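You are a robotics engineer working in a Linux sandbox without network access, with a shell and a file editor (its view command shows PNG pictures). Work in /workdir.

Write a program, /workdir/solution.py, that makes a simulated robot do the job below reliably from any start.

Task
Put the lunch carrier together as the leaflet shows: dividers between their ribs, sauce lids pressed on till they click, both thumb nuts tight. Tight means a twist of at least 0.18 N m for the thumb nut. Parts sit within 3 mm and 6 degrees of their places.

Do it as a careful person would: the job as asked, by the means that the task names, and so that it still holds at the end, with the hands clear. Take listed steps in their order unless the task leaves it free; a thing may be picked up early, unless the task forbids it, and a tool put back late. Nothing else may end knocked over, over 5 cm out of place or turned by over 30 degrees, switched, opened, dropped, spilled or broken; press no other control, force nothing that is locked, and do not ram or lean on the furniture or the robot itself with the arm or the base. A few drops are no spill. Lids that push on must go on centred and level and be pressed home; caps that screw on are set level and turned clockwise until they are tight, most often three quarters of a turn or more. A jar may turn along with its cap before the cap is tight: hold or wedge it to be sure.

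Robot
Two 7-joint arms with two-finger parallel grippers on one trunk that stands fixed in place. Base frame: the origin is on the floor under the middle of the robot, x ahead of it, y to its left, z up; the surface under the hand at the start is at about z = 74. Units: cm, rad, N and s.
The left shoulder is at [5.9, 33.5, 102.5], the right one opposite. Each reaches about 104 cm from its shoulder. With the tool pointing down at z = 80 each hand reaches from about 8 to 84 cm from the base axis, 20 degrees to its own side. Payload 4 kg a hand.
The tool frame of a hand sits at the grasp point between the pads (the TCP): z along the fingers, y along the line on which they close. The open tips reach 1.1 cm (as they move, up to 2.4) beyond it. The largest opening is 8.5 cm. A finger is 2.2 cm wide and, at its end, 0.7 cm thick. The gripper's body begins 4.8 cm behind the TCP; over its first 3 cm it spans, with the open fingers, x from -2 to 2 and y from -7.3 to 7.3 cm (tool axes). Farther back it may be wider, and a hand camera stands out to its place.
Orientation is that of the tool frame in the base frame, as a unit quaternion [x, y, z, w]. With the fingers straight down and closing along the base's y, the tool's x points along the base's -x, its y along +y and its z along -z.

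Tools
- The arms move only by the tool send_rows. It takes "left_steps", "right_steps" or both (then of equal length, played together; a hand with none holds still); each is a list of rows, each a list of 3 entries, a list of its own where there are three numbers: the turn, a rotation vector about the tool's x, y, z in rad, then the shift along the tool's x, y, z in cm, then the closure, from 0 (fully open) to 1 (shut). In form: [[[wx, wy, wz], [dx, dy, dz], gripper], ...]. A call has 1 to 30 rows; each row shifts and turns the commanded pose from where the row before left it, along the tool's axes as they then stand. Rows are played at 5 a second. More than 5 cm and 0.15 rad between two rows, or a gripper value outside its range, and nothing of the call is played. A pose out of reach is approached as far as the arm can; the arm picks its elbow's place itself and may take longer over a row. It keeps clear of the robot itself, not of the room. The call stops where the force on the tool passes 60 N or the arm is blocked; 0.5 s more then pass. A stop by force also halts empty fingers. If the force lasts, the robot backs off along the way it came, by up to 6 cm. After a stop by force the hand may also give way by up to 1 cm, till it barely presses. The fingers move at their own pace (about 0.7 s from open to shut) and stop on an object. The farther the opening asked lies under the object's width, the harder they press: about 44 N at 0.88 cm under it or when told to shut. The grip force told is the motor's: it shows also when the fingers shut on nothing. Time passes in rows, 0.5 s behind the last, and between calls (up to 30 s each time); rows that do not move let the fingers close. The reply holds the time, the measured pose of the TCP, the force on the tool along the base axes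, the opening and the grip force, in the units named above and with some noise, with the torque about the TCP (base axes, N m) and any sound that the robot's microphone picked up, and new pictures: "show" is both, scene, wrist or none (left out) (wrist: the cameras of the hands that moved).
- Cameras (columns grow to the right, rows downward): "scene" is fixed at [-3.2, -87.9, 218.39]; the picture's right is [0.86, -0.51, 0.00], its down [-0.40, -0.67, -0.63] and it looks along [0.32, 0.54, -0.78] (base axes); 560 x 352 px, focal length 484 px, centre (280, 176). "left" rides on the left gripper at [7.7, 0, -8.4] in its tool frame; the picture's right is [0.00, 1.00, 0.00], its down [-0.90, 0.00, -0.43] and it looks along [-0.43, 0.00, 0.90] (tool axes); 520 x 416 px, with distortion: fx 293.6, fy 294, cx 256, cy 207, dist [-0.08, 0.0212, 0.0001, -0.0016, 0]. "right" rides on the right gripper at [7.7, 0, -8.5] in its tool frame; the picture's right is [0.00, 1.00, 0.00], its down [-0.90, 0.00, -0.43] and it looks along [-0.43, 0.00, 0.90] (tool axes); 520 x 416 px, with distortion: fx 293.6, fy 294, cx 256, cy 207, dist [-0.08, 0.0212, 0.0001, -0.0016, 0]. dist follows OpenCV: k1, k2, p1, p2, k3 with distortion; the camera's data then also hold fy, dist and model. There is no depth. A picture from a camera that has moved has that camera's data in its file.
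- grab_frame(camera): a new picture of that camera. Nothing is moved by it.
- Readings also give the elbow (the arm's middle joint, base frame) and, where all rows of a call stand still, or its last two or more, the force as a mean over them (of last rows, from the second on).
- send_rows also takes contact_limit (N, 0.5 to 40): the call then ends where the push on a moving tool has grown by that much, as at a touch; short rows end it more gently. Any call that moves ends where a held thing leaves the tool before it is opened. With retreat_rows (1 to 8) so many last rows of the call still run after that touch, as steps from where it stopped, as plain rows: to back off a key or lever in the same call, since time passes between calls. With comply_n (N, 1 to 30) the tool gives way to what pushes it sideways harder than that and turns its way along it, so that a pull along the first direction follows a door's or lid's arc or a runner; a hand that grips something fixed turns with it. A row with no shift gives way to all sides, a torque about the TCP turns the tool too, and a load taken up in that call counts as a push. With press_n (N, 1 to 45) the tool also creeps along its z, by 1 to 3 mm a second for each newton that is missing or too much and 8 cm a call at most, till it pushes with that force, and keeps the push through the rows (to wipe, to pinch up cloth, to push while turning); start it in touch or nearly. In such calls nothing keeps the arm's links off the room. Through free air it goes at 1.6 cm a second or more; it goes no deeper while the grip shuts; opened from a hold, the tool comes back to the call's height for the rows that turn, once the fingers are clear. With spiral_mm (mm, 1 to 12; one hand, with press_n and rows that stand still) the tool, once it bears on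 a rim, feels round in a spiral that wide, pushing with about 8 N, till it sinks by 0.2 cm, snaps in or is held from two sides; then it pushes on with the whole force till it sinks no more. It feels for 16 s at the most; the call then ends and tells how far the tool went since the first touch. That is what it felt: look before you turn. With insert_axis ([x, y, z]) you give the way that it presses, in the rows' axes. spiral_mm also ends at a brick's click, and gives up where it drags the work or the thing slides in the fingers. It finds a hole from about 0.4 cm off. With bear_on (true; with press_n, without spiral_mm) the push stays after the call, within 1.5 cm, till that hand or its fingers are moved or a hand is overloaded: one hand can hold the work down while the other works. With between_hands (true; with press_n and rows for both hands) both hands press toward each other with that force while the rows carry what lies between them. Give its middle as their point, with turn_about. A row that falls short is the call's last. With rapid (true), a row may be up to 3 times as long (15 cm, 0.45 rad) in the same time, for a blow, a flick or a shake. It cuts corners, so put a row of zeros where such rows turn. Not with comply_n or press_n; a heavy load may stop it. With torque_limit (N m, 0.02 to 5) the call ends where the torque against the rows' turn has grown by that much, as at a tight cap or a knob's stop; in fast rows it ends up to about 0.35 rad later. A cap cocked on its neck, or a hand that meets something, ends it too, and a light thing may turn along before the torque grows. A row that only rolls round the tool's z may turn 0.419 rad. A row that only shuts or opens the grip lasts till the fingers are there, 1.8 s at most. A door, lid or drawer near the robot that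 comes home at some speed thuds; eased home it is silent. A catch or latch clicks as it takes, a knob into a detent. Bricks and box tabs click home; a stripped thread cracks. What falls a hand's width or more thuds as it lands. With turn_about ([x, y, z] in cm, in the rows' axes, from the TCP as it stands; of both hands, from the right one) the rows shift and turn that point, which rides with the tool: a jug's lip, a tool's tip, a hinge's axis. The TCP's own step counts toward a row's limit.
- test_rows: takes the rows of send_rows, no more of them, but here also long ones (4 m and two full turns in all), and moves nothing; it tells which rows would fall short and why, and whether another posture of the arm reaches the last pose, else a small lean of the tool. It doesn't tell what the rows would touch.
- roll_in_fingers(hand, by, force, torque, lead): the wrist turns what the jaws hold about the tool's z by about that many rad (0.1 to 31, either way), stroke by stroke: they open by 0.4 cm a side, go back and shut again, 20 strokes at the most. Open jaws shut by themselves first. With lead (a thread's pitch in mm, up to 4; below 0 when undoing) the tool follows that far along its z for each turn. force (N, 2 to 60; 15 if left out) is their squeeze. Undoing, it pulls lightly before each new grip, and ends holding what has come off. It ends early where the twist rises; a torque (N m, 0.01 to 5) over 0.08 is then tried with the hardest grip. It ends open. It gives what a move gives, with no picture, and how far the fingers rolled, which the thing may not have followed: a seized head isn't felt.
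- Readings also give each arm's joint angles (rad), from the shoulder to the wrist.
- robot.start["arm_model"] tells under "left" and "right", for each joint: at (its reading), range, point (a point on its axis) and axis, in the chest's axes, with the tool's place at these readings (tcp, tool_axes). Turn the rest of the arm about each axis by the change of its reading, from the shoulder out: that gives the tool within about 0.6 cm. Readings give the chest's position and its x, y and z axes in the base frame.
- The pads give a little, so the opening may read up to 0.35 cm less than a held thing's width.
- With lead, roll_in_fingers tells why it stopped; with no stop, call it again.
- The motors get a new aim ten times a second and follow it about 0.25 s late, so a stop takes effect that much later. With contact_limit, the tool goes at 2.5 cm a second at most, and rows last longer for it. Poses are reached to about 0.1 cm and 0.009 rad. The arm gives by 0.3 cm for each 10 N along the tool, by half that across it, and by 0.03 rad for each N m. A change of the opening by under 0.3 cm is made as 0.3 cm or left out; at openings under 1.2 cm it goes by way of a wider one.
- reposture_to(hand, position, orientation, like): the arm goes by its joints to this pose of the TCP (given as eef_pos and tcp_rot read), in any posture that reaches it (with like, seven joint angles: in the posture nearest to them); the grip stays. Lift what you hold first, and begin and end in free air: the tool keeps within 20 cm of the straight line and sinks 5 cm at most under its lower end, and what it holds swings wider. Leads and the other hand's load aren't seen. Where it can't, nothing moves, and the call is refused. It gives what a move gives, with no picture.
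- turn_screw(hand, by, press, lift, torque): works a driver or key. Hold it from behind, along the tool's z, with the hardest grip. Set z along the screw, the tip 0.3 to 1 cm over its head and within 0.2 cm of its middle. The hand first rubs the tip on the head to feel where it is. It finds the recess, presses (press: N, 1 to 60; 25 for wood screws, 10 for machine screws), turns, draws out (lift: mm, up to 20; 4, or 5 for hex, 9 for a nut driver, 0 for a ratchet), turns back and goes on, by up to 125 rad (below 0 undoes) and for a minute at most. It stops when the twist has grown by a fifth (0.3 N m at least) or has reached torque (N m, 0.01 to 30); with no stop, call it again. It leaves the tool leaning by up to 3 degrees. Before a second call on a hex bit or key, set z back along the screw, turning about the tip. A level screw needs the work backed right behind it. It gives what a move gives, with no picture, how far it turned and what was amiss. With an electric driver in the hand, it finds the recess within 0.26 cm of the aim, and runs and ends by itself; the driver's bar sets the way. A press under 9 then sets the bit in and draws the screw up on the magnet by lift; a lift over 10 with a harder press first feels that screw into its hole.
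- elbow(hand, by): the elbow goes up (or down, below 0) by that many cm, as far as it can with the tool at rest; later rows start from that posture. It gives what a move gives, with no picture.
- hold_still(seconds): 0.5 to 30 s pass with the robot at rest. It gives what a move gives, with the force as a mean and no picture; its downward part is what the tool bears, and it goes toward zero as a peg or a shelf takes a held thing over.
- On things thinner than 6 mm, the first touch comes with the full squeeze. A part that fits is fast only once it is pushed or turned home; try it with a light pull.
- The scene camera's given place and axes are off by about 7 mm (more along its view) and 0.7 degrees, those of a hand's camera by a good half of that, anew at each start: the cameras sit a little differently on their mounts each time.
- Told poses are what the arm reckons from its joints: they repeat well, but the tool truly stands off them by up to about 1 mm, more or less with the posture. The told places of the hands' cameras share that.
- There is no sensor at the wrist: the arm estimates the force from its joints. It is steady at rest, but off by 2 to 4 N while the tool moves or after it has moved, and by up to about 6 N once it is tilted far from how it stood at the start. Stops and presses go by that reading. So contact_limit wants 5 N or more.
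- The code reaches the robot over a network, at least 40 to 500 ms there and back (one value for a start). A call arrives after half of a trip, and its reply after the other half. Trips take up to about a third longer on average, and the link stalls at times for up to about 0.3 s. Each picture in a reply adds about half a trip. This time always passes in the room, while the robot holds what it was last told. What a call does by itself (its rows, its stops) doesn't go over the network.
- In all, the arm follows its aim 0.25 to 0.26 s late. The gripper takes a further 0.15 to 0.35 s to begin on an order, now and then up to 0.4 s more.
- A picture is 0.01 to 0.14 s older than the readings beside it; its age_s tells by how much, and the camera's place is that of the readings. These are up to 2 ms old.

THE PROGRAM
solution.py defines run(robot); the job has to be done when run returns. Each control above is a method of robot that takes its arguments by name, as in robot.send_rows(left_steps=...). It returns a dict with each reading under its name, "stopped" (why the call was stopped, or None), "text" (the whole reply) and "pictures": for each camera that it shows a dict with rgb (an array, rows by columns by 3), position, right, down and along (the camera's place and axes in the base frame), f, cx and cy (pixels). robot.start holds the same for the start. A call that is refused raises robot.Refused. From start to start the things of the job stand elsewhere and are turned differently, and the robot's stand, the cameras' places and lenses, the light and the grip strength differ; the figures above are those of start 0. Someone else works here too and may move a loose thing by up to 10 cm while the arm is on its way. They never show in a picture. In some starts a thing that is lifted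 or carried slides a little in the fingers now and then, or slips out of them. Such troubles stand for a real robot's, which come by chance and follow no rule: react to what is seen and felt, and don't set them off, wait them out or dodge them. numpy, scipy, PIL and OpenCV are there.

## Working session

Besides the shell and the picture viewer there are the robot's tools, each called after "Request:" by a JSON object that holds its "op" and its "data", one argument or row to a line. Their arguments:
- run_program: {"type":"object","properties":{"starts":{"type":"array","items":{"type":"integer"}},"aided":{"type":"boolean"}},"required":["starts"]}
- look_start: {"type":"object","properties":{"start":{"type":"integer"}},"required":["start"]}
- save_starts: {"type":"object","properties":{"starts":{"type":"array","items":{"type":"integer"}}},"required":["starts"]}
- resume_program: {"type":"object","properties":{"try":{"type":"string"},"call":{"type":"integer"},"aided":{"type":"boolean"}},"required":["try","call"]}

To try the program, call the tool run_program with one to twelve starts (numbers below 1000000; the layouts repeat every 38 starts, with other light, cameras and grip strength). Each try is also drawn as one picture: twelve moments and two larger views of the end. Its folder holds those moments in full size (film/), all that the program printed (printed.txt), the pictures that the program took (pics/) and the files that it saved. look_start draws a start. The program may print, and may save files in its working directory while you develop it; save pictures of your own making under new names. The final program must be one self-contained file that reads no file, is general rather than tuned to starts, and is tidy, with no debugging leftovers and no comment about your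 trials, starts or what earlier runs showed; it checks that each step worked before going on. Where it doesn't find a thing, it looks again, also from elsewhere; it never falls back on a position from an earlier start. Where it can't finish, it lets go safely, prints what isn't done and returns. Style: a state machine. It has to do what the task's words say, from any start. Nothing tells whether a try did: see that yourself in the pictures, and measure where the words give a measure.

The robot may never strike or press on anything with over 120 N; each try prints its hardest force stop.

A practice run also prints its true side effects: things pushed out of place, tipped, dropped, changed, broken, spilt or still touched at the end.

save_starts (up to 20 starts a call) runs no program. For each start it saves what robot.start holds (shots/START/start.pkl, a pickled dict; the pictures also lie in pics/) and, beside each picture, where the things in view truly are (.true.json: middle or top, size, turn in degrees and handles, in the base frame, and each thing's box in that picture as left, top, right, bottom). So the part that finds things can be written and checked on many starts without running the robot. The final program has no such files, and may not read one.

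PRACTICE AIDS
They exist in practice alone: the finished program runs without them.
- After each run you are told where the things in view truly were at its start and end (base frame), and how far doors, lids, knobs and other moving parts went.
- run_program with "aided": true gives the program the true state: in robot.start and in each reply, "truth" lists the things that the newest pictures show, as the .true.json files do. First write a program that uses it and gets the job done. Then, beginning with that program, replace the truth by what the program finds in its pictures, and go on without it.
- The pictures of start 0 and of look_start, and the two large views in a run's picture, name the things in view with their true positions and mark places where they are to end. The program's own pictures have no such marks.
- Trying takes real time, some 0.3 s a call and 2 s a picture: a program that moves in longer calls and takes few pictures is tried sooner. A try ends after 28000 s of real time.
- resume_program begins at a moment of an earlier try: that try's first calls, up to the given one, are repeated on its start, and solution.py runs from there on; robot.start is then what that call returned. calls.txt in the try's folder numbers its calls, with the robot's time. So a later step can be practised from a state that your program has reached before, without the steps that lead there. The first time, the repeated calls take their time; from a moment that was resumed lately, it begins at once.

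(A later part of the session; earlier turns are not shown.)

Request:
{"op": "run_program", "data": {
  "starts": [114,115,116,117,118,119,120,121,122,123,124,125],
  "aided": true
}}

```text
start 114: the program ran to its end; ended at 215 s after 88 calls; force stops 0; side effects: vianda handle is still touched; picture: runs/027_start114/film.png
truly, at the start (base frame, cm): lunch carrier frame middle [61.8, 9.0, 83.8], turned -6.0 degrees; blue enamel pot middle [71.0, 29.5, 77.5], turned -45.0 degrees; steel pot lid middle [72.4, -11.1, 75.6], turned -90.0 degrees; pot divider middle [61.9, -25.6, 76.5], turned -90.0 degrees; white enamel pot middle [49.2, 47.1, 77.5], turned 120.0 degrees; steel pot lid middle [72.4, -25.6, 75.6], turned -90.0 degrees; pot divider middle [56.4, -25.6, 76.5], turned -90.0 degrees; red enamel pot middle [71.0, 44.2, 77.5], turned -45.0 degrees; steel pot lid middle [58.6, -11.1, 75.6], turned -90.0 degrees; yellow sauce cup middle [58.2, 33.0, 76.1], turned -90.0 degrees; orange sauce cup middle [58.2, 25.8, 76.1], turned -90.0 degrees; handle bar middle [48.6, -12.6, 77.2], turned -90.0 degrees; yellow sauce lid middle [50.7, 25.8, 75.4], turned 180.0 degrees; thumb nut middle [51.3, -24.1, 75.6], turned 72.0 degrees; orange sauce lid middle [50.7, 33.0, 75.4], turned 180.0 degrees; thumb nut middle [49.4, -30.9, 75.6], turned -180.0 degrees
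truly, at the end (base frame, cm): lunch carrier frame middle [61.8, 9.0, 83.8], turned -6.0 degrees; blue enamel pot middle [71.0, 29.5, 77.5], turned -45.0 degrees; steel pot lid middle [72.4, -11.1, 75.6], turned -90.0 degrees; pot divider middle [61.9, -25.6, 76.5], turned -90.0 degrees; white enamel pot middle [49.2, 47.1, 77.5], turned 120.0 degrees; steel pot lid middle [72.4, -25.6, 75.6], turned -90.0 degrees; pot divider middle [56.4, -25.6, 76.5], turned -90.0 degrees; red enamel pot middle [71.0, 44.2, 77.5], turned -45.0 degrees; steel pot lid middle [58.6, -11.1, 75.6], turned -90.0 degrees; yellow sauce cup middle [58.2, 33.0, 76.1], turned -90.0 degrees; orange sauce cup middle [58.2, 25.8, 76.1], turned -90.0 degrees; handle bar middle [71.8, 1.5, 96.5], turned 83.0 degrees; yellow sauce lid middle [50.7, 25.8, 75.4], turned 180.0 degrees; thumb nut middle [51.3, -24.1, 75.6], turned 72.0 degrees; orange sauce lid middle [50.7, 33.0, 75.4], turned 180.0 degrees; thumb nut middle [49.4, -30.9, 75.6], turned -180.0 degrees
setback the right arm fell short
setback the right arm fell short
setback the right arm fell short
setback the right arm fell short
setback the right arm fell short
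end 72.98,5.01,78.93 yaw 0.8 tilt 98.7

start 115: the program ran to its end; ended at 67 s after 30 calls; force stops 0; side effects: none; picture: runs/027_start115/film.png
truly, at the start (base frame, cm): lunch carrier frame middle [67.6, 13.8, 83.8], turned 11.0 degrees; blue enamel pot middle [70.6, 35.2, 77.5], turned -52.0 degrees; steel pot lid middle [72.8, -6.4, 75.6], turned -93.0 degrees; pot divider middle [61.6, -20.4, 76.5], turned -93.0 degrees; white enamel pot middle [49.8, 55.2, 77.5], turned 44.0 degrees; steel pot lid middle [70.2, -21.3, 75.6], turned -116.0 degrees; pot divider middle [56.1, -20.1, 76.5], turned -93.0 degrees; red enamel pot middle [77.4, 50.6, 77.5], turned 170.0 degrees; steel pot lid middle [59.1, -5.7, 75.6], turned -93.0 degrees; yellow sauce cup middle [58.3, 40.3, 76.1], turned -97.0 degrees; orange sauce cup middle [57.4, 33.1, 76.1], turned -97.0 degrees; handle bar middle [49.0, -6.7, 77.2], turned -93.0 degrees; yellow sauce lid middle [50.0, 34.0, 75.4], turned 173.0 degrees; thumb nut middle [49.2, -19.3, 75.6], turned 177.0 degrees; orange sauce lid middle [50.9, 41.2, 75.4], turned 173.0 degrees; thumb nut middle [48.9, -25.0, 75.6], turned 177.0 degrees
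truly, at the end (base frame, cm): lunch carrier frame middle [67.6, 13.8, 83.8], turned 11.0 degrees; blue enamel pot middle [70.6, 35.2, 77.5], turned -52.0 degrees; steel pot lid middle [72.8, -6.4, 75.6], turned -93.0 degrees; pot divider middle [61.6, -20.4, 76.5], turned -93.0 degrees; white enamel pot middle [49.8, 55.2, 77.5], turned 44.0 degrees; steel pot lid middle [70.2, -21.3, 75.6], turned -116.0 degrees; pot divider middle [56.1, -20.1, 76.5], turned -93.0 degrees; red enamel pot middle [77.4, 50.6, 77.5], turned 170.0 degrees; steel pot lid middle [59.1, -5.7, 75.6], turned -93.0 degrees; yellow sauce cup middle [58.3, 40.3, 76.1], turned -97.0 degrees; orange sauce cup middle [57.4, 33.1, 76.1], turned -97.0 degrees; handle bar middle [49.0, -6.7, 77.2], turned -93.0 degrees; thumb nut middle [49.2, -19.3, 75.6], turned 177.0 degrees; orange sauce lid middle [50.9, 41.2, 75.4], turned 173.0 degrees; thumb nut middle [48.9, -25.0, 75.6], turned 177.0 degrees; enamel pot board middle [63.3, 43.7, 74.4], turned -97.0 degrees
no way to tip

start 116: the program ran to its end; ended at 206 s after 77 calls; force stops 0; side effects: none; picture: runs/027_start116/film.png
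truly, at the start (base frame, cm): lunch carrier frame middle [69.2, 15.4, 83.8], turned 170.0 degrees; blue enamel pot middle [73.7, 31.0, 77.5], turned -168.0 degrees; steel pot lid middle [75.4, -6.3, 75.6], turned -89.0 degrees; pot divider middle [65.1, -20.9, 76.5], turned -89.0 degrees; white enamel pot middle [48.6, 55.3, 77.5], turned -161.0 degrees; steel pot lid middle [75.6, -20.8, 75.6], turned -89.0 degrees; pot divider middle [59.6, -21.0, 76.5], turned -89.0 degrees; red enamel pot middle [70.0, 49.2, 77.5], turned -45.0 degrees; steel pot lid middle [61.6, -6.5, 75.6], turned -89.0 degrees; yellow sauce cup middle [57.2, 38.0, 76.1], turned -90.0 degrees; orange sauce cup middle [51.4, 7.9, 75.3], turned 80.0 degrees; handle bar middle [51.6, -8.1, 77.2], turned -89.0 degrees; yellow sauce lid middle [49.8, 30.7, 75.4], turned -180.0 degrees; thumb nut middle [52.6, -20.6, 75.6], turned -179.0 degrees; orange sauce lid middle [49.7, 37.9, 75.4], turned -180.0 degrees; thumb nut middle [52.7, -26.4, 75.6], turned -179.0 degrees
truly, at the end (base frame, cm): lunch carrier frame middle [69.2, 15.4, 83.8], turned 170.0 degrees; blue enamel pot middle [73.7, 31.0, 77.5], turned -168.0 degrees; steel pot lid middle [75.4, -6.3, 75.6], turned -89.0 degrees; pot divider middle [65.1, -20.9, 76.5], turned -89.0 degrees; white enamel pot middle [48.6, 55.3, 77.5], turned -161.0 degrees; steel pot lid middle [75.6, -20.8, 75.6], turned -89.0 degrees; pot divider middle [59.6, -21.0, 76.5], turned -89.0 degrees; red enamel pot middle [70.0, 49.2, 77.5], turned -45.0 degrees; steel pot lid middle [61.6, -6.5, 75.6], turned -89.0 degrees; yellow sauce cup middle [57.2, 38.0, 76.1], turned -90.0 degrees; orange sauce cup middle [51.4, 7.9, 75.3], turned 80.0 degrees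; handle bar middle [62.0, 34.1, 77.2], turned -135.0 degrees; yellow sauce lid middle [49.8, 30.7, 75.4], turned -180.0 degrees; thumb nut middle [52.6, -20.6, 75.6], turned -179.0 degrees; orange sauce lid middle [49.7, 37.9, 75.4], turned -180.0 degrees; thumb nut middle [52.7, -26.4, 75.6], turned -179.0 degrees
end 62.04,34.11,74.80 yaw -135.3 tilt 0.4

start 117: the program ran to its end; ended at 244 s after 77 calls; force stops 0; side effects: none; picture: runs/027_start117/film.png
truly, at the start (base frame, cm): lunch carrier frame middle [67.0, 10.7, 83.8], turned -92.0 degrees; blue enamel pot middle [80.4, 26.8, 77.5], turned 171.0 degrees; steel pot lid middle [78.5, -12.3, 75.6], turned -96.0 degrees; pot divider middle [66.6, -25.6, 76.5], turned -96.0 degrees; white enamel pot middle [59.4, 44.2, 77.5], turned -45.0 degrees; steel pot lid middle [77.1, -26.7, 75.6], turned -96.0 degrees; pot divider middle [61.1, -25.1, 76.5], turned -96.0 degrees; red enamel pot middle [79.7, 44.6, 77.5], turned -151.0 degrees; steel pot lid middle [64.8, -10.9, 75.6], turned -96.0 degrees; yellow sauce cup middle [63.2, 33.0, 76.1], turned -90.0 degrees; orange sauce cup middle [57.0, 15.7, 75.3], turned 66.0 degrees; handle bar middle [54.7, -11.4, 77.2], turned -96.0 degrees; yellow sauce lid middle [55.7, 25.8, 75.4], turned 180.0 degrees; thumb nut middle [54.2, -23.9, 75.6], turned 174.0 degrees; orange sauce lid middle [55.7, 33.0, 75.4], turned 180.0 degrees; thumb nut middle [53.6, -29.6, 75.6], turned 174.0 degrees
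truly, at the end (base frame, cm): lunch carrier frame middle [67.0, 10.7, 83.8], turned -92.0 degrees; blue enamel pot middle [80.4, 26.8, 77.5], turned 171.0 degrees; steel pot lid middle [78.5, -12.3, 75.6], turned -96.0 degrees; pot divider middle [66.6, -25.6, 76.5], turned -96.0 degrees; white enamel pot middle [59.4, 44.2, 77.5], turned -45.0 degrees; steel pot lid middle [77.1, -26.7, 75.6], turned -96.0 degrees; pot divider middle [61.1, -25.1, 76.5], turned -96.0 degrees; red enamel pot middle [79.7, 44.6, 77.5], turned -151.0 degrees; steel pot lid middle [64.8, -10.9, 75.6], turned -96.0 degrees; yellow sauce cup middle [63.2, 33.0, 76.1], turned -90.0 degrees; orange sauce cup middle [73.2, 35.1, 76.8], turned -135.0 degrees; handle bar middle [54.7, -11.4, 77.2], turned -96.0 degrees; yellow sauce lid middle [55.7, 25.8, 75.4], turned 180.0 degrees; thumb nut middle [54.2, -23.9, 75.6], turned 174.0 degrees; orange sauce lid middle [55.7, 33.0, 75.4], turned 180.0 degrees; thumb nut middle [53.6, -29.6, 75.6], turned 174.0 degrees
setback there is no way to take it to its place
setback there is no way to take it to its place
setback there is no way to take it to its place
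setback there is no way to take it to its place
setback there is no way to take it to its place
end 74.06,34.11,76.65 yaw 45.3 tilt 89.8

start 118: the program ran to its end; ended at 184 s after 75 calls; force stops 0; side effects: none; picture: runs/027_start118/film.png
truly, at the start (base frame, cm): lunch carrier frame middle [69.3, 2.8, 83.8], turned -87.0 degrees; blue enamel pot middle [76.0, 24.5, 77.5], turned -45.0 degrees; steel pot lid middle [77.7, -15.5, 75.6], turned -90.0 degrees; pot divider middle [67.2, -30.0, 76.5], turned -90.0 degrees; white enamel pot middle [57.6, 49.3, 77.3], turned -67.0 degrees; steel pot lid middle [77.7, -30.0, 75.6], turned -90.0 degrees; pot divider middle [61.7, -30.0, 76.5], turned -90.0 degrees; red enamel pot middle [76.0, 39.2, 77.5], turned -45.0 degrees; steel pot lid middle [63.9, -15.5, 75.6], turned -90.0 degrees; yellow sauce cup middle [63.2, 28.0, 76.1], turned -90.0 degrees; orange sauce cup middle [57.7, 9.8, 75.3], turned -126.0 degrees; handle bar middle [52.4, -18.6, 77.2], turned 100.0 degrees; yellow sauce lid middle [55.7, 20.8, 75.4], turned 180.0 degrees; thumb nut middle [56.0, -29.6, 75.6], turned -11.0 degrees; orange sauce lid middle [55.7, 28.0, 75.4], turned 180.0 degrees; thumb nut middle [57.6, -37.3, 75.6], turned 127.0 degrees
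truly, at the end (base frame, cm): lunch carrier frame middle [69.3, 2.8, 83.8], turned -87.0 degrees; blue enamel pot middle [76.0, 24.5, 77.5], turned -45.0 degrees; steel pot lid middle [77.7, -15.5, 75.6], turned -90.0 degrees; pot divider middle [67.2, -30.0, 76.5], turned -90.0 degrees; white enamel pot middle [57.6, 49.3, 77.3], turned -67.0 degrees; steel pot lid middle [77.7, -30.0, 75.6], turned -90.0 degrees; pot divider middle [61.7, -30.0, 76.5], turned -90.0 degrees; red enamel pot middle [76.0, 39.2, 77.5], turned -45.0 degrees; steel pot lid middle [63.9, -15.5, 75.6], turned -90.0 degrees; yellow sauce cup middle [63.2, 28.0, 76.1], turned -90.0 degrees; orange sauce cup middle [56.0, 37.0, 76.1], turned -80.0 degrees; handle bar middle [52.4, -18.6, 77.2], turned 100.0 degrees; yellow sauce lid middle [55.7, 20.8, 75.4], turned 180.0 degrees; thumb nut middle [56.0, -29.6, 75.6], turned -11.0 degrees; orange sauce lid middle [55.7, 28.0, 75.4], turned 180.0 degrees; thumb nut middle [57.6, -37.3, 75.6], turned 127.0 degrees
end 56.15,37.01,74.63 yaw 135.2 tilt 1.2

start 119: the program ran to its end; ended at 159 s after 68 calls; force stops 0; side effects: none; picture: runs/027_start119/film.png
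truly, at the start (base frame, cm): lunch carrier frame middle [65.4, 10.2, 83.8], turned -81.0 degrees; blue enamel pot middle [70.7, 30.4, 77.5], turned -46.0 degrees; steel pot lid middle [73.8, -11.1, 75.6], turned -92.0 degrees; pot divider middle [62.9, -25.3, 76.5], turned -92.0 degrees; white enamel pot middle [51.8, 52.2, 77.5], turned -85.0 degrees; steel pot lid middle [75.3, -24.8, 75.6], turned 84.0 degrees; pot divider middle [57.4, -25.1, 76.5], turned -92.0 degrees; red enamel pot middle [70.9, 45.1, 77.5], turned -46.0 degrees; steel pot lid middle [60.0, -10.7, 75.6], turned -92.0 degrees; yellow sauce cup middle [58.0, 34.1, 76.1], turned -91.0 degrees; orange sauce cup middle [50.9, 9.3, 75.3], turned -112.0 degrees; handle bar middle [49.9, -11.9, 77.2], turned -92.0 degrees; yellow sauce lid middle [50.4, 27.0, 75.4], turned 179.0 degrees; thumb nut middle [50.4, -24.4, 75.6], turned 178.0 degrees; orange sauce lid middle [50.5, 34.2, 75.4], turned 179.0 degrees; thumb nut middle [49.1, -28.9, 75.6], turned 7.0 degrees
truly, at the end (base frame, cm): lunch carrier frame middle [65.4, 10.2, 83.8], turned -81.0 degrees; blue enamel pot middle [70.7, 30.4, 77.5], turned -46.0 degrees; steel pot lid middle [73.8, -11.1, 75.6], turned -92.0 degrees; pot divider middle [62.9, -25.3, 76.5], turned -92.0 degrees; white enamel pot middle [51.8, 52.2, 77.5], turned -85.0 degrees; steel pot lid middle [75.3, -24.8, 75.6], turned 84.0 degrees; pot divider middle [57.4, -25.1, 76.5], turned -92.0 degrees; red enamel pot middle [70.9, 45.1, 77.5], turned -46.0 degrees; steel pot lid middle [60.0, -10.7, 75.6], turned -92.0 degrees; yellow sauce cup middle [58.0, 34.1, 76.1], turned -91.0 degrees; orange sauce cup middle [50.9, 9.3, 75.3], turned -112.0 degrees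; handle bar middle [49.9, -11.9, 77.2], turned -92.0 degrees; yellow sauce lid middle [50.4, 27.0, 75.4], turned 179.0 degrees; thumb nut middle [50.4, -24.4, 75.6], turned 178.0 degrees; orange sauce lid middle [50.5, 34.2, 75.4], turned 179.0 degrees; thumb nut middle [53.0, -29.8, 76.0], turned 0.0 degrees
setback it is not where it was
end 53.13,-30.32,74.92 yaw -2.4 tilt 12.1

start 120: the program ran to its end; ended at 152 s after 63 calls; force stops 0; side effects: none; picture: runs/027_start120/film.png
truly, at the start (base frame, cm): lunch carrier frame middle [64.7, 19.8, 83.8], turned -86.0 degrees; blue enamel pot middle [70.3, 40.3, 77.5], turned -44.0 degrees; steel pot lid middle [72.7, -0.5, 75.6], turned -90.0 degrees; pot divider middle [62.2, -15.0, 76.5], turned -90.0 degrees; white enamel pot middle [48.7, 63.4, 77.5], turned -68.0 degrees; steel pot lid middle [72.7, -15.0, 75.6], turned -90.0 degrees; pot divider middle [56.7, -15.0, 76.5], turned -90.0 degrees; red enamel pot middle [69.9, 55.0, 77.5], turned -44.0 degrees; steel pot lid middle [58.9, -0.5, 75.6], turned -90.0 degrees; yellow sauce cup middle [57.4, 43.5, 76.1], turned -89.0 degrees; orange sauce cup middle [51.1, 16.2, 75.3], turned 41.0 degrees; handle bar middle [48.9, -2.0, 77.2], turned -90.0 degrees; yellow sauce lid middle [50.1, 36.1, 75.4], turned -179.0 degrees; thumb nut middle [49.7, -14.5, 75.6], turned 180.0 degrees; orange sauce lid middle [49.9, 43.3, 75.4], turned -179.0 degrees; thumb nut middle [49.0, -21.9, 75.6], turned -34.0 degrees
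truly, at the end (base frame, cm): lunch carrier frame middle [64.7, 19.8, 83.8], turned -86.0 degrees; blue enamel pot middle [70.3, 40.3, 77.5], turned -44.0 degrees; steel pot lid middle [72.7, -0.5, 75.6], turned -90.0 degrees; pot divider middle [62.2, -15.0, 76.5], turned -90.0 degrees; white enamel pot middle [48.7, 63.4, 77.5], turned -68.0 degrees; steel pot lid middle [72.7, -15.0, 75.6], turned -90.0 degrees; pot divider middle [56.7, -15.0, 76.5], turned -90.0 degrees; red enamel pot middle [69.9, 55.0, 77.5], turned -44.0 degrees; steel pot lid middle [58.9, -0.5, 75.6], turned -90.0 degrees; yellow sauce cup middle [57.4, 43.5, 76.1], turned -89.0 degrees; orange sauce cup middle [51.1, 16.2, 75.3], turned 41.0 degrees; handle bar middle [48.9, -2.0, 77.2], turned -90.0 degrees; yellow sauce lid middle [50.1, 36.1, 75.4], turned -179.0 degrees; thumb nut middle [49.7, -14.5, 75.6], turned -180.0 degrees; orange sauce lid middle [49.9, 43.3, 75.4], turned -179.0 degrees; thumb nut middle [49.8, -22.1, 76.0], turned -76.0 degrees
setback it is not where it was
end 49.86,-22.00,74.73 yaw -6.2 tilt 8.6

start 121: the program ran to its end; ended at 102 s after 40 calls; force stops 0; side effects: vianda pot1 is still touched; picture: runs/027_start121/film.png
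truly, at the start (base frame, cm): lunch carrier frame middle [71.3, 16.3, 83.8], turned -172.0 degrees; blue enamel pot middle [75.8, 34.8, 77.5], turned -44.0 degrees; steel pot lid middle [80.2, -7.9, 75.6], turned -92.0 degrees; pot divider middle [69.3, -22.1, 76.5], turned -92.0 degrees; white enamel pot middle [56.0, 52.1, 77.5], turned 78.0 degrees; steel pot lid middle [79.8, -22.4, 75.6], turned -92.0 degrees; pot divider middle [63.8, -21.9, 76.5], turned -92.0 degrees; red enamel pot middle [75.6, 49.5, 77.5], turned -44.0 degrees; steel pot lid middle [66.4, -7.5, 75.6], turned -92.0 degrees; yellow sauce cup middle [63.0, 38.1, 76.1], turned -89.0 degrees; orange sauce cup middle [57.8, 12.3, 75.3], turned -35.0 degrees; handle bar middle [56.4, -8.7, 77.2], turned -92.0 degrees; yellow sauce lid middle [55.6, 30.7, 75.4], turned -179.0 degrees; thumb nut middle [56.8, -21.2, 75.6], turned 178.0 degrees; orange sauce lid middle [55.5, 37.9, 75.4], turned -179.0 degrees; thumb nut middle [56.7, -27.0, 75.6], turned 178.0 degrees
truly, at the end (base frame, cm): lunch carrier frame middle [71.3, 16.3, 83.8], turned -172.0 degrees; blue enamel pot middle [75.8, 34.8, 77.5], turned -44.0 degrees; steel pot lid middle [80.2, -7.9, 75.6], turned -92.0 degrees; pot divider middle [69.3, -22.1, 76.5], turned -92.0 degrees; white enamel pot middle [56.5, 50.8, 81.1], turned 63.0 degrees; steel pot lid middle [79.8, -22.4, 75.6], turned -92.0 degrees; pot divider middle [63.8, -21.9, 76.5], turned -92.0 degrees; red enamel pot middle [75.6, 49.5, 77.5], turned -44.0 degrees; steel pot lid middle [66.4, -7.5, 75.6], turned -92.0 degrees; yellow sauce cup middle [63.0, 38.0, 76.1], turned -89.0 degrees; orange sauce cup middle [57.8, 12.3, 75.3], turned -35.0 degrees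; handle bar middle [56.4, -8.7, 77.2], turned -92.0 degrees; yellow sauce lid middle [55.6, 30.7, 75.4], turned -179.0 degrees; thumb nut middle [56.8, -21.2, 75.6], turned 178.0 degrees; orange sauce lid middle [55.5, 37.9, 75.4], turned -179.0 degrees; thumb nut middle [56.7, -27.0, 75.6], turned 178.0 degrees
Traceback (most recent call last):
  File "solution.py", line 2149, in run
    g = dict(globals()); exec(open('/workdir/exp/' + DEV['script'] + '.py').read(), g); g['main'](robot)
                                                                                        ~~~~~~~~~^^^^^^^
  File "<string>", line 40, in main
  File "solution.py", line 1777, in grasp
    self.look_holding(task)
    ~~~~~~~~~~~~~~~~~^^^^^^
  File "solution.py", line 1574, in look_holding
    raise Setback("it has moved in the fingers")
<run_path>.Setback: it has moved in the fingers

start 122: the program ran to its end; ended at 429 s after 201 calls; force stops 0; side effects: none; picture: runs/027_start122/film.png
truly, at the start (base frame, cm): lunch carrier frame middle [69.6, 10.1, 83.8], turned 162.0 degrees; blue enamel pot middle [71.0, 29.5, 77.5], turned -45.0 degrees; steel pot lid middle [72.7, -10.5, 75.6], turned -90.0 degrees; pot divider middle [62.2, -25.0, 76.5], turned -90.0 degrees; white enamel pot middle [52.9, 54.1, 77.3], turned 101.0 degrees; steel pot lid middle [72.7, -25.0, 75.6], turned -90.0 degrees; pot divider middle [56.7, -25.0, 76.5], turned -90.0 degrees; red enamel pot middle [71.0, 44.2, 77.5], turned -45.0 degrees; steel pot lid middle [57.7, -11.5, 75.6], turned 152.0 degrees; yellow sauce cup middle [45.2, 39.7, 75.9], turned 8.0 degrees; orange sauce cup middle [52.5, 13.9, 75.3], turned -18.0 degrees; handle bar middle [46.2, -13.4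, 77.2], turned -90.0 degrees; yellow sauce lid middle [50.7, 25.8, 75.4], turned 180.0 degrees; thumb nut middle [49.8, -25.8, 75.6], turned -168.0 degrees; orange sauce lid middle [50.7, 33.0, 75.4], turned 180.0 degrees; thumb nut middle [50.5, -32.3, 75.6], turned 63.0 degrees
truly, at the end (base frame, cm): lunch carrier frame middle [52.0, 8.1, 83.8], turned 139.0 degrees; blue enamel pot middle [52.0, 8.2, 77.2], turned -41.0 degrees; steel pot lid middle [72.8, -10.5, 75.6], turned -90.0 degrees; pot divider middle [62.3, -25.0, 76.5], turned -90.0 degrees; white enamel pot middle [52.9, 54.1, 77.3], turned 101.0 degrees; steel pot lid middle [72.8, -25.0, 75.6], turned -90.0 degrees; pot divider middle [52.1, 8.1, 76.6], turned -41.0 degrees; red enamel pot middle [71.0, 44.2, 77.5], turned -45.0 degrees; steel pot lid middle [57.8, -11.5, 75.6], turned 152.0 degrees; yellow sauce cup middle [45.2, 39.7, 75.9], turned 8.0 degrees; orange sauce cup middle [59.1, 28.0, 76.1], turned -22.0 degrees; handle bar middle [46.3, -13.4, 77.2], turned -90.0 degrees; yellow sauce lid middle [50.7, 25.8, 75.4], turned 180.0 degrees; thumb nut middle [49.9, -25.8, 75.6], turned -168.0 degrees; orange sauce lid middle [50.7, 33.0, 75.4], turned 180.0 degrees; thumb nut middle [50.6, -32.3, 75.6], turned 63.0 degrees
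setback it slipped out of the fingers
setback it does not go in
setback it does not go in
done 2

start 123: the program ran to its end; ended at 337 s after 149 calls; force stops 0; side effects: none; picture: runs/027_start123/film.png
truly, at the start (base frame, cm): lunch carrier frame middle [65.5, -2.0, 83.8], turned -92.0 degrees; blue enamel pot middle [70.8, 20.3, 77.5], turned -47.0 degrees; steel pot lid middle [72.7, -20.5, 75.6], turned -90.0 degrees; pot divider middle [62.2, -35.0, 76.5], turned -90.0 degrees; white enamel pot middle [51.0, 45.2, 77.4], turned -89.0 degrees; steel pot lid middle [72.7, -35.0, 75.6], turned -90.0 degrees; pot divider middle [56.7, -35.0, 76.5], turned -90.0 degrees; red enamel pot middle [71.2, 35.0, 77.5], turned -47.0 degrees; steel pot lid middle [58.9, -20.5, 75.6], turned -90.0 degrees; yellow sauce cup middle [51.0, 32.9, 76.1], turned 87.0 degrees; orange sauce cup middle [52.4, 4.8, 75.3], turned -144.0 degrees; handle bar middle [48.9, -22.0, 77.2], turned -90.0 degrees; yellow sauce lid middle [50.4, 17.2, 75.4], turned 178.0 degrees; thumb nut middle [51.2, -33.1, 75.6], turned 44.0 degrees; orange sauce lid middle [50.6, 24.4, 75.4], turned 178.0 degrees; thumb nut middle [50.9, -42.0, 75.6], turned 79.0 degrees
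truly, at the end (base frame, cm): lunch carrier frame middle [54.0, -1.0, 83.8], turned -46.0 degrees; blue enamel pot middle [53.9, -1.0, 77.2], turned -46.0 degrees; steel pot lid middle [72.7, -20.5, 75.6], turned -90.0 degrees; pot divider middle [62.2, -35.0, 76.5], turned -90.0 degrees; white enamel pot middle [51.0, 45.2, 77.4], turned -89.0 degrees; steel pot lid middle [72.6, -35.2, 75.6], turned -90.0 degrees; pot divider middle [70.1, -28.9, 74.9], turned -173.0 degrees; red enamel pot middle [71.2, 35.0, 77.5], turned -47.0 degrees; steel pot lid middle [58.9, -20.5, 75.6], turned -90.0 degrees; yellow sauce cup middle [51.0, 32.9, 76.1], turned 87.0 degrees; orange sauce cup middle [49.0, 11.0, 75.3], turned -132.0 degrees; handle bar middle [48.9, -22.0, 77.2], turned -90.0 degrees; yellow sauce lid middle [50.4, 17.2, 75.4], turned 178.0 degrees; thumb nut middle [51.2, -33.1, 75.6], turned 44.0 degrees; orange sauce lid middle [50.6, 24.4, 75.4], turned 178.0 degrees; thumb nut middle [50.9, -42.0, 75.6], turned 79.0 degrees
setback there is no way to take it to its place
setback there is no way to take it to its place
setback there is no way to take it to its place
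setback there is no way to take it to its place
setback there is no way to take it to its place
done 1

start 124: the program ran to its end; ended at 236 s after 112 calls; force stops 0; side effects: vianda divider1 is still touched; picture: runs/027_start124/film.png
truly, at the start (base frame, cm): lunch carrier frame middle [70.3, 9.1, 83.8], turned -127.0 degrees; blue enamel pot middle [71.0, 29.5, 77.5], turned -45.0 degrees; steel pot lid middle [72.7, -10.5, 75.6], turned -90.0 degrees; pot divider middle [62.2, -25.0, 76.5], turned -90.0 degrees; white enamel pot middle [52.1, 47.5, 77.5], turned 70.0 degrees; steel pot lid middle [72.7, -25.0, 75.6], turned -90.0 degrees; pot divider middle [56.7, -25.0, 76.5], turned -90.0 degrees; red enamel pot middle [71.0, 44.2, 77.5], turned -45.0 degrees; steel pot lid middle [58.9, -10.5, 75.6], turned -90.0 degrees; yellow sauce cup middle [58.2, 33.0, 76.1], turned -90.0 degrees; orange sauce cup middle [58.2, 25.8, 76.1], turned -90.0 degrees; handle bar middle [48.9, -12.0, 77.2], turned -90.0 degrees; yellow sauce lid middle [50.7, 25.8, 75.4], turned 180.0 degrees; thumb nut middle [51.7, -25.1, 75.6], turned 139.0 degrees; orange sauce lid middle [50.7, 33.0, 75.4], turned 180.0 degrees; thumb nut middle [49.9, -31.9, 75.6], turned -134.0 degrees
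truly, at the end (base frame, cm): lunch carrier frame middle [52.0, 8.0, 83.8], turned -46.0 degrees; blue enamel pot middle [52.0, 7.9, 77.2], turned -46.0 degrees; steel pot lid middle [72.7, -10.5, 75.6], turned -90.0 degrees; pot divider middle [62.2, -25.0, 76.5], turned -90.0 degrees; white enamel pot middle [52.1, 47.5, 77.5], turned 70.0 degrees; steel pot lid middle [72.7, -25.0, 75.6], turned -90.0 degrees; pot divider middle [62.0, -19.4, 79.9], turned -110.0 degrees; red enamel pot middle [71.0, 44.2, 77.5], turned -45.0 degrees; steel pot lid middle [58.9, -10.5, 75.6], turned -90.0 degrees; yellow sauce cup middle [58.2, 33.0, 76.1], turned -90.0 degrees; orange sauce cup middle [58.2, 25.8, 76.1], turned -90.0 degrees; handle bar middle [48.9, -12.0, 77.2], turned -90.0 degrees; yellow sauce lid middle [50.7, 25.8, 75.4], turned 180.0 degrees; thumb nut middle [51.7, -25.1, 75.6], turned 139.0 degrees; orange sauce lid middle [50.7, 33.0, 75.4], turned 180.0 degrees; thumb nut middle [49.9, -31.9, 75.6], turned -134.0 degrees
setback it has been moved
Traceback (most recent call last):
  File "solution.py", line 2149, in run
    g = dict(globals()); exec(open('/workdir/exp/' + DEV['script'] + '.py').read(), g); g['main'](robot)
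                                                                                        ~~~~~~~~~^^^^^^^
  File "<string>", line 22, in main
  File "solution.py", line 1170, in move
    raise Setback(f"the {self.name} arm fell short")
<run_path>.Setback: the right arm fell short

start 125: the program ran to its end; ended at 455 s after 203 calls; force stops 0; side effects: vianda right is still touched; picture: runs/027_start125/film.png
truly, at the start (base frame, cm): lunch carrier frame middle [69.3, 9.5, 83.8], turned 155.0 degrees; blue enamel pot middle [71.0, 29.5, 77.5], turned -45.0 degrees; steel pot lid middle [72.7, -10.5, 75.6], turned -90.0 degrees; pot divider middle [62.2, -25.0, 76.5], turned -90.0 degrees; white enamel pot middle [48.8, 47.4, 77.5], turned 86.0 degrees; steel pot lid middle [72.7, -25.0, 75.6], turned -90.0 degrees; pot divider middle [56.7, -25.0, 76.5], turned -90.0 degrees; red enamel pot middle [71.0, 44.2, 77.5], turned -45.0 degrees; steel pot lid middle [58.9, -10.5, 75.6], turned -90.0 degrees; yellow sauce cup middle [58.2, 33.0, 76.1], turned -90.0 degrees; orange sauce cup middle [51.6, 12.1, 75.3], turned -138.0 degrees; handle bar middle [63.5, -36.4, 76.4], turned 2.0 degrees; yellow sauce lid middle [50.7, 25.8, 75.4], turned 180.0 degrees; thumb nut middle [49.7, -24.5, 75.6], turned 180.0 degrees; orange sauce lid middle [50.7, 33.0, 75.4], turned 180.0 degrees; thumb nut middle [49.7, -30.3, 75.6], turned 180.0 degrees
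truly, at the end (base frame, cm): lunch carrier frame middle [52.1, 8.0, 83.8], turned 135.0 degrees; blue enamel pot middle [52.1, 8.0, 77.2], turned -45.0 degrees; steel pot lid middle [72.7, -10.5, 75.6], turned -90.0 degrees; pot divider middle [62.2, -25.0, 76.5], turned -90.0 degrees; white enamel pot middle [48.8, 47.4, 77.5], turned 86.0 degrees; pot divider middle [54.1, -23.5, 74.9], turned -90.0 degrees; red enamel pot middle [71.0, 44.2, 77.5], turned -45.0 degrees; steel pot lid middle [58.9, -10.5, 75.6], turned -90.0 degrees; yellow sauce cup middle [58.2, 33.0, 76.1], turned -90.0 degrees; orange sauce cup middle [59.1, 41.8, 76.1], turned -75.0 degrees; yellow sauce lid middle [50.7, 25.8, 75.4], turned 180.0 degrees; thumb nut middle [49.7, -24.5, 75.6], turned 180.0 degrees; orange sauce lid middle [50.7, 33.0, 75.4], turned 180.0 degrees; thumb nut middle [49.7, -30.3, 75.6], turned 180.0 degrees; pot lid board middle [62.7, -18.0, 75.1], turned -90.0 degrees; enamel pot board middle [62.7, 37.0, 74.4], turned -90.0 degrees
setback the fingers met something
setback the fingers met something
setback the fingers met something
setback the fingers met something
setback the fingers met something
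done 1
```

```bash
cd /workdir; ls; wc -l src/*; ls -d */ | head -50
```

```text
__pycache__
build.py
d0.pkl
dbg.py
dev.py
div.pkl
e1.py
ed.py
exp
fing.py
fits.py
geo.pkl
geo.py
gfit.py
harness.py
lg.sh
lib.py
montage.py
old_g_job.py.txt
pics
rect.py
runs
shots
show.py
solution.py
src
src_024
src_026
start0
surv.py
t.py
t1.py
t10.py
t11.py
t2.py
t20.py
t21.py
t3.py
t30.py
t31.py
t32.py
t33.py
t34.py
t35.py
t36.py
t4.py
t5.py
t6.py
t7.py
t8.py
t9.py
tab.py
tr.py
tr2.py
tr3.py
v
ver.py
    89 src/a_base.py
   231 src/b_shapes.py
   166 src/c_edges.py
   174 src/d_fit.py
   301 src/e_find.py
   263 src/f_arm.py
   228 src/g_plan.py
   629 src/h_job.py
  2081 total
__pycache__/
exp/
pics/
runs/
shots/
src/
src_024/
src_026/
start0/
v/
```

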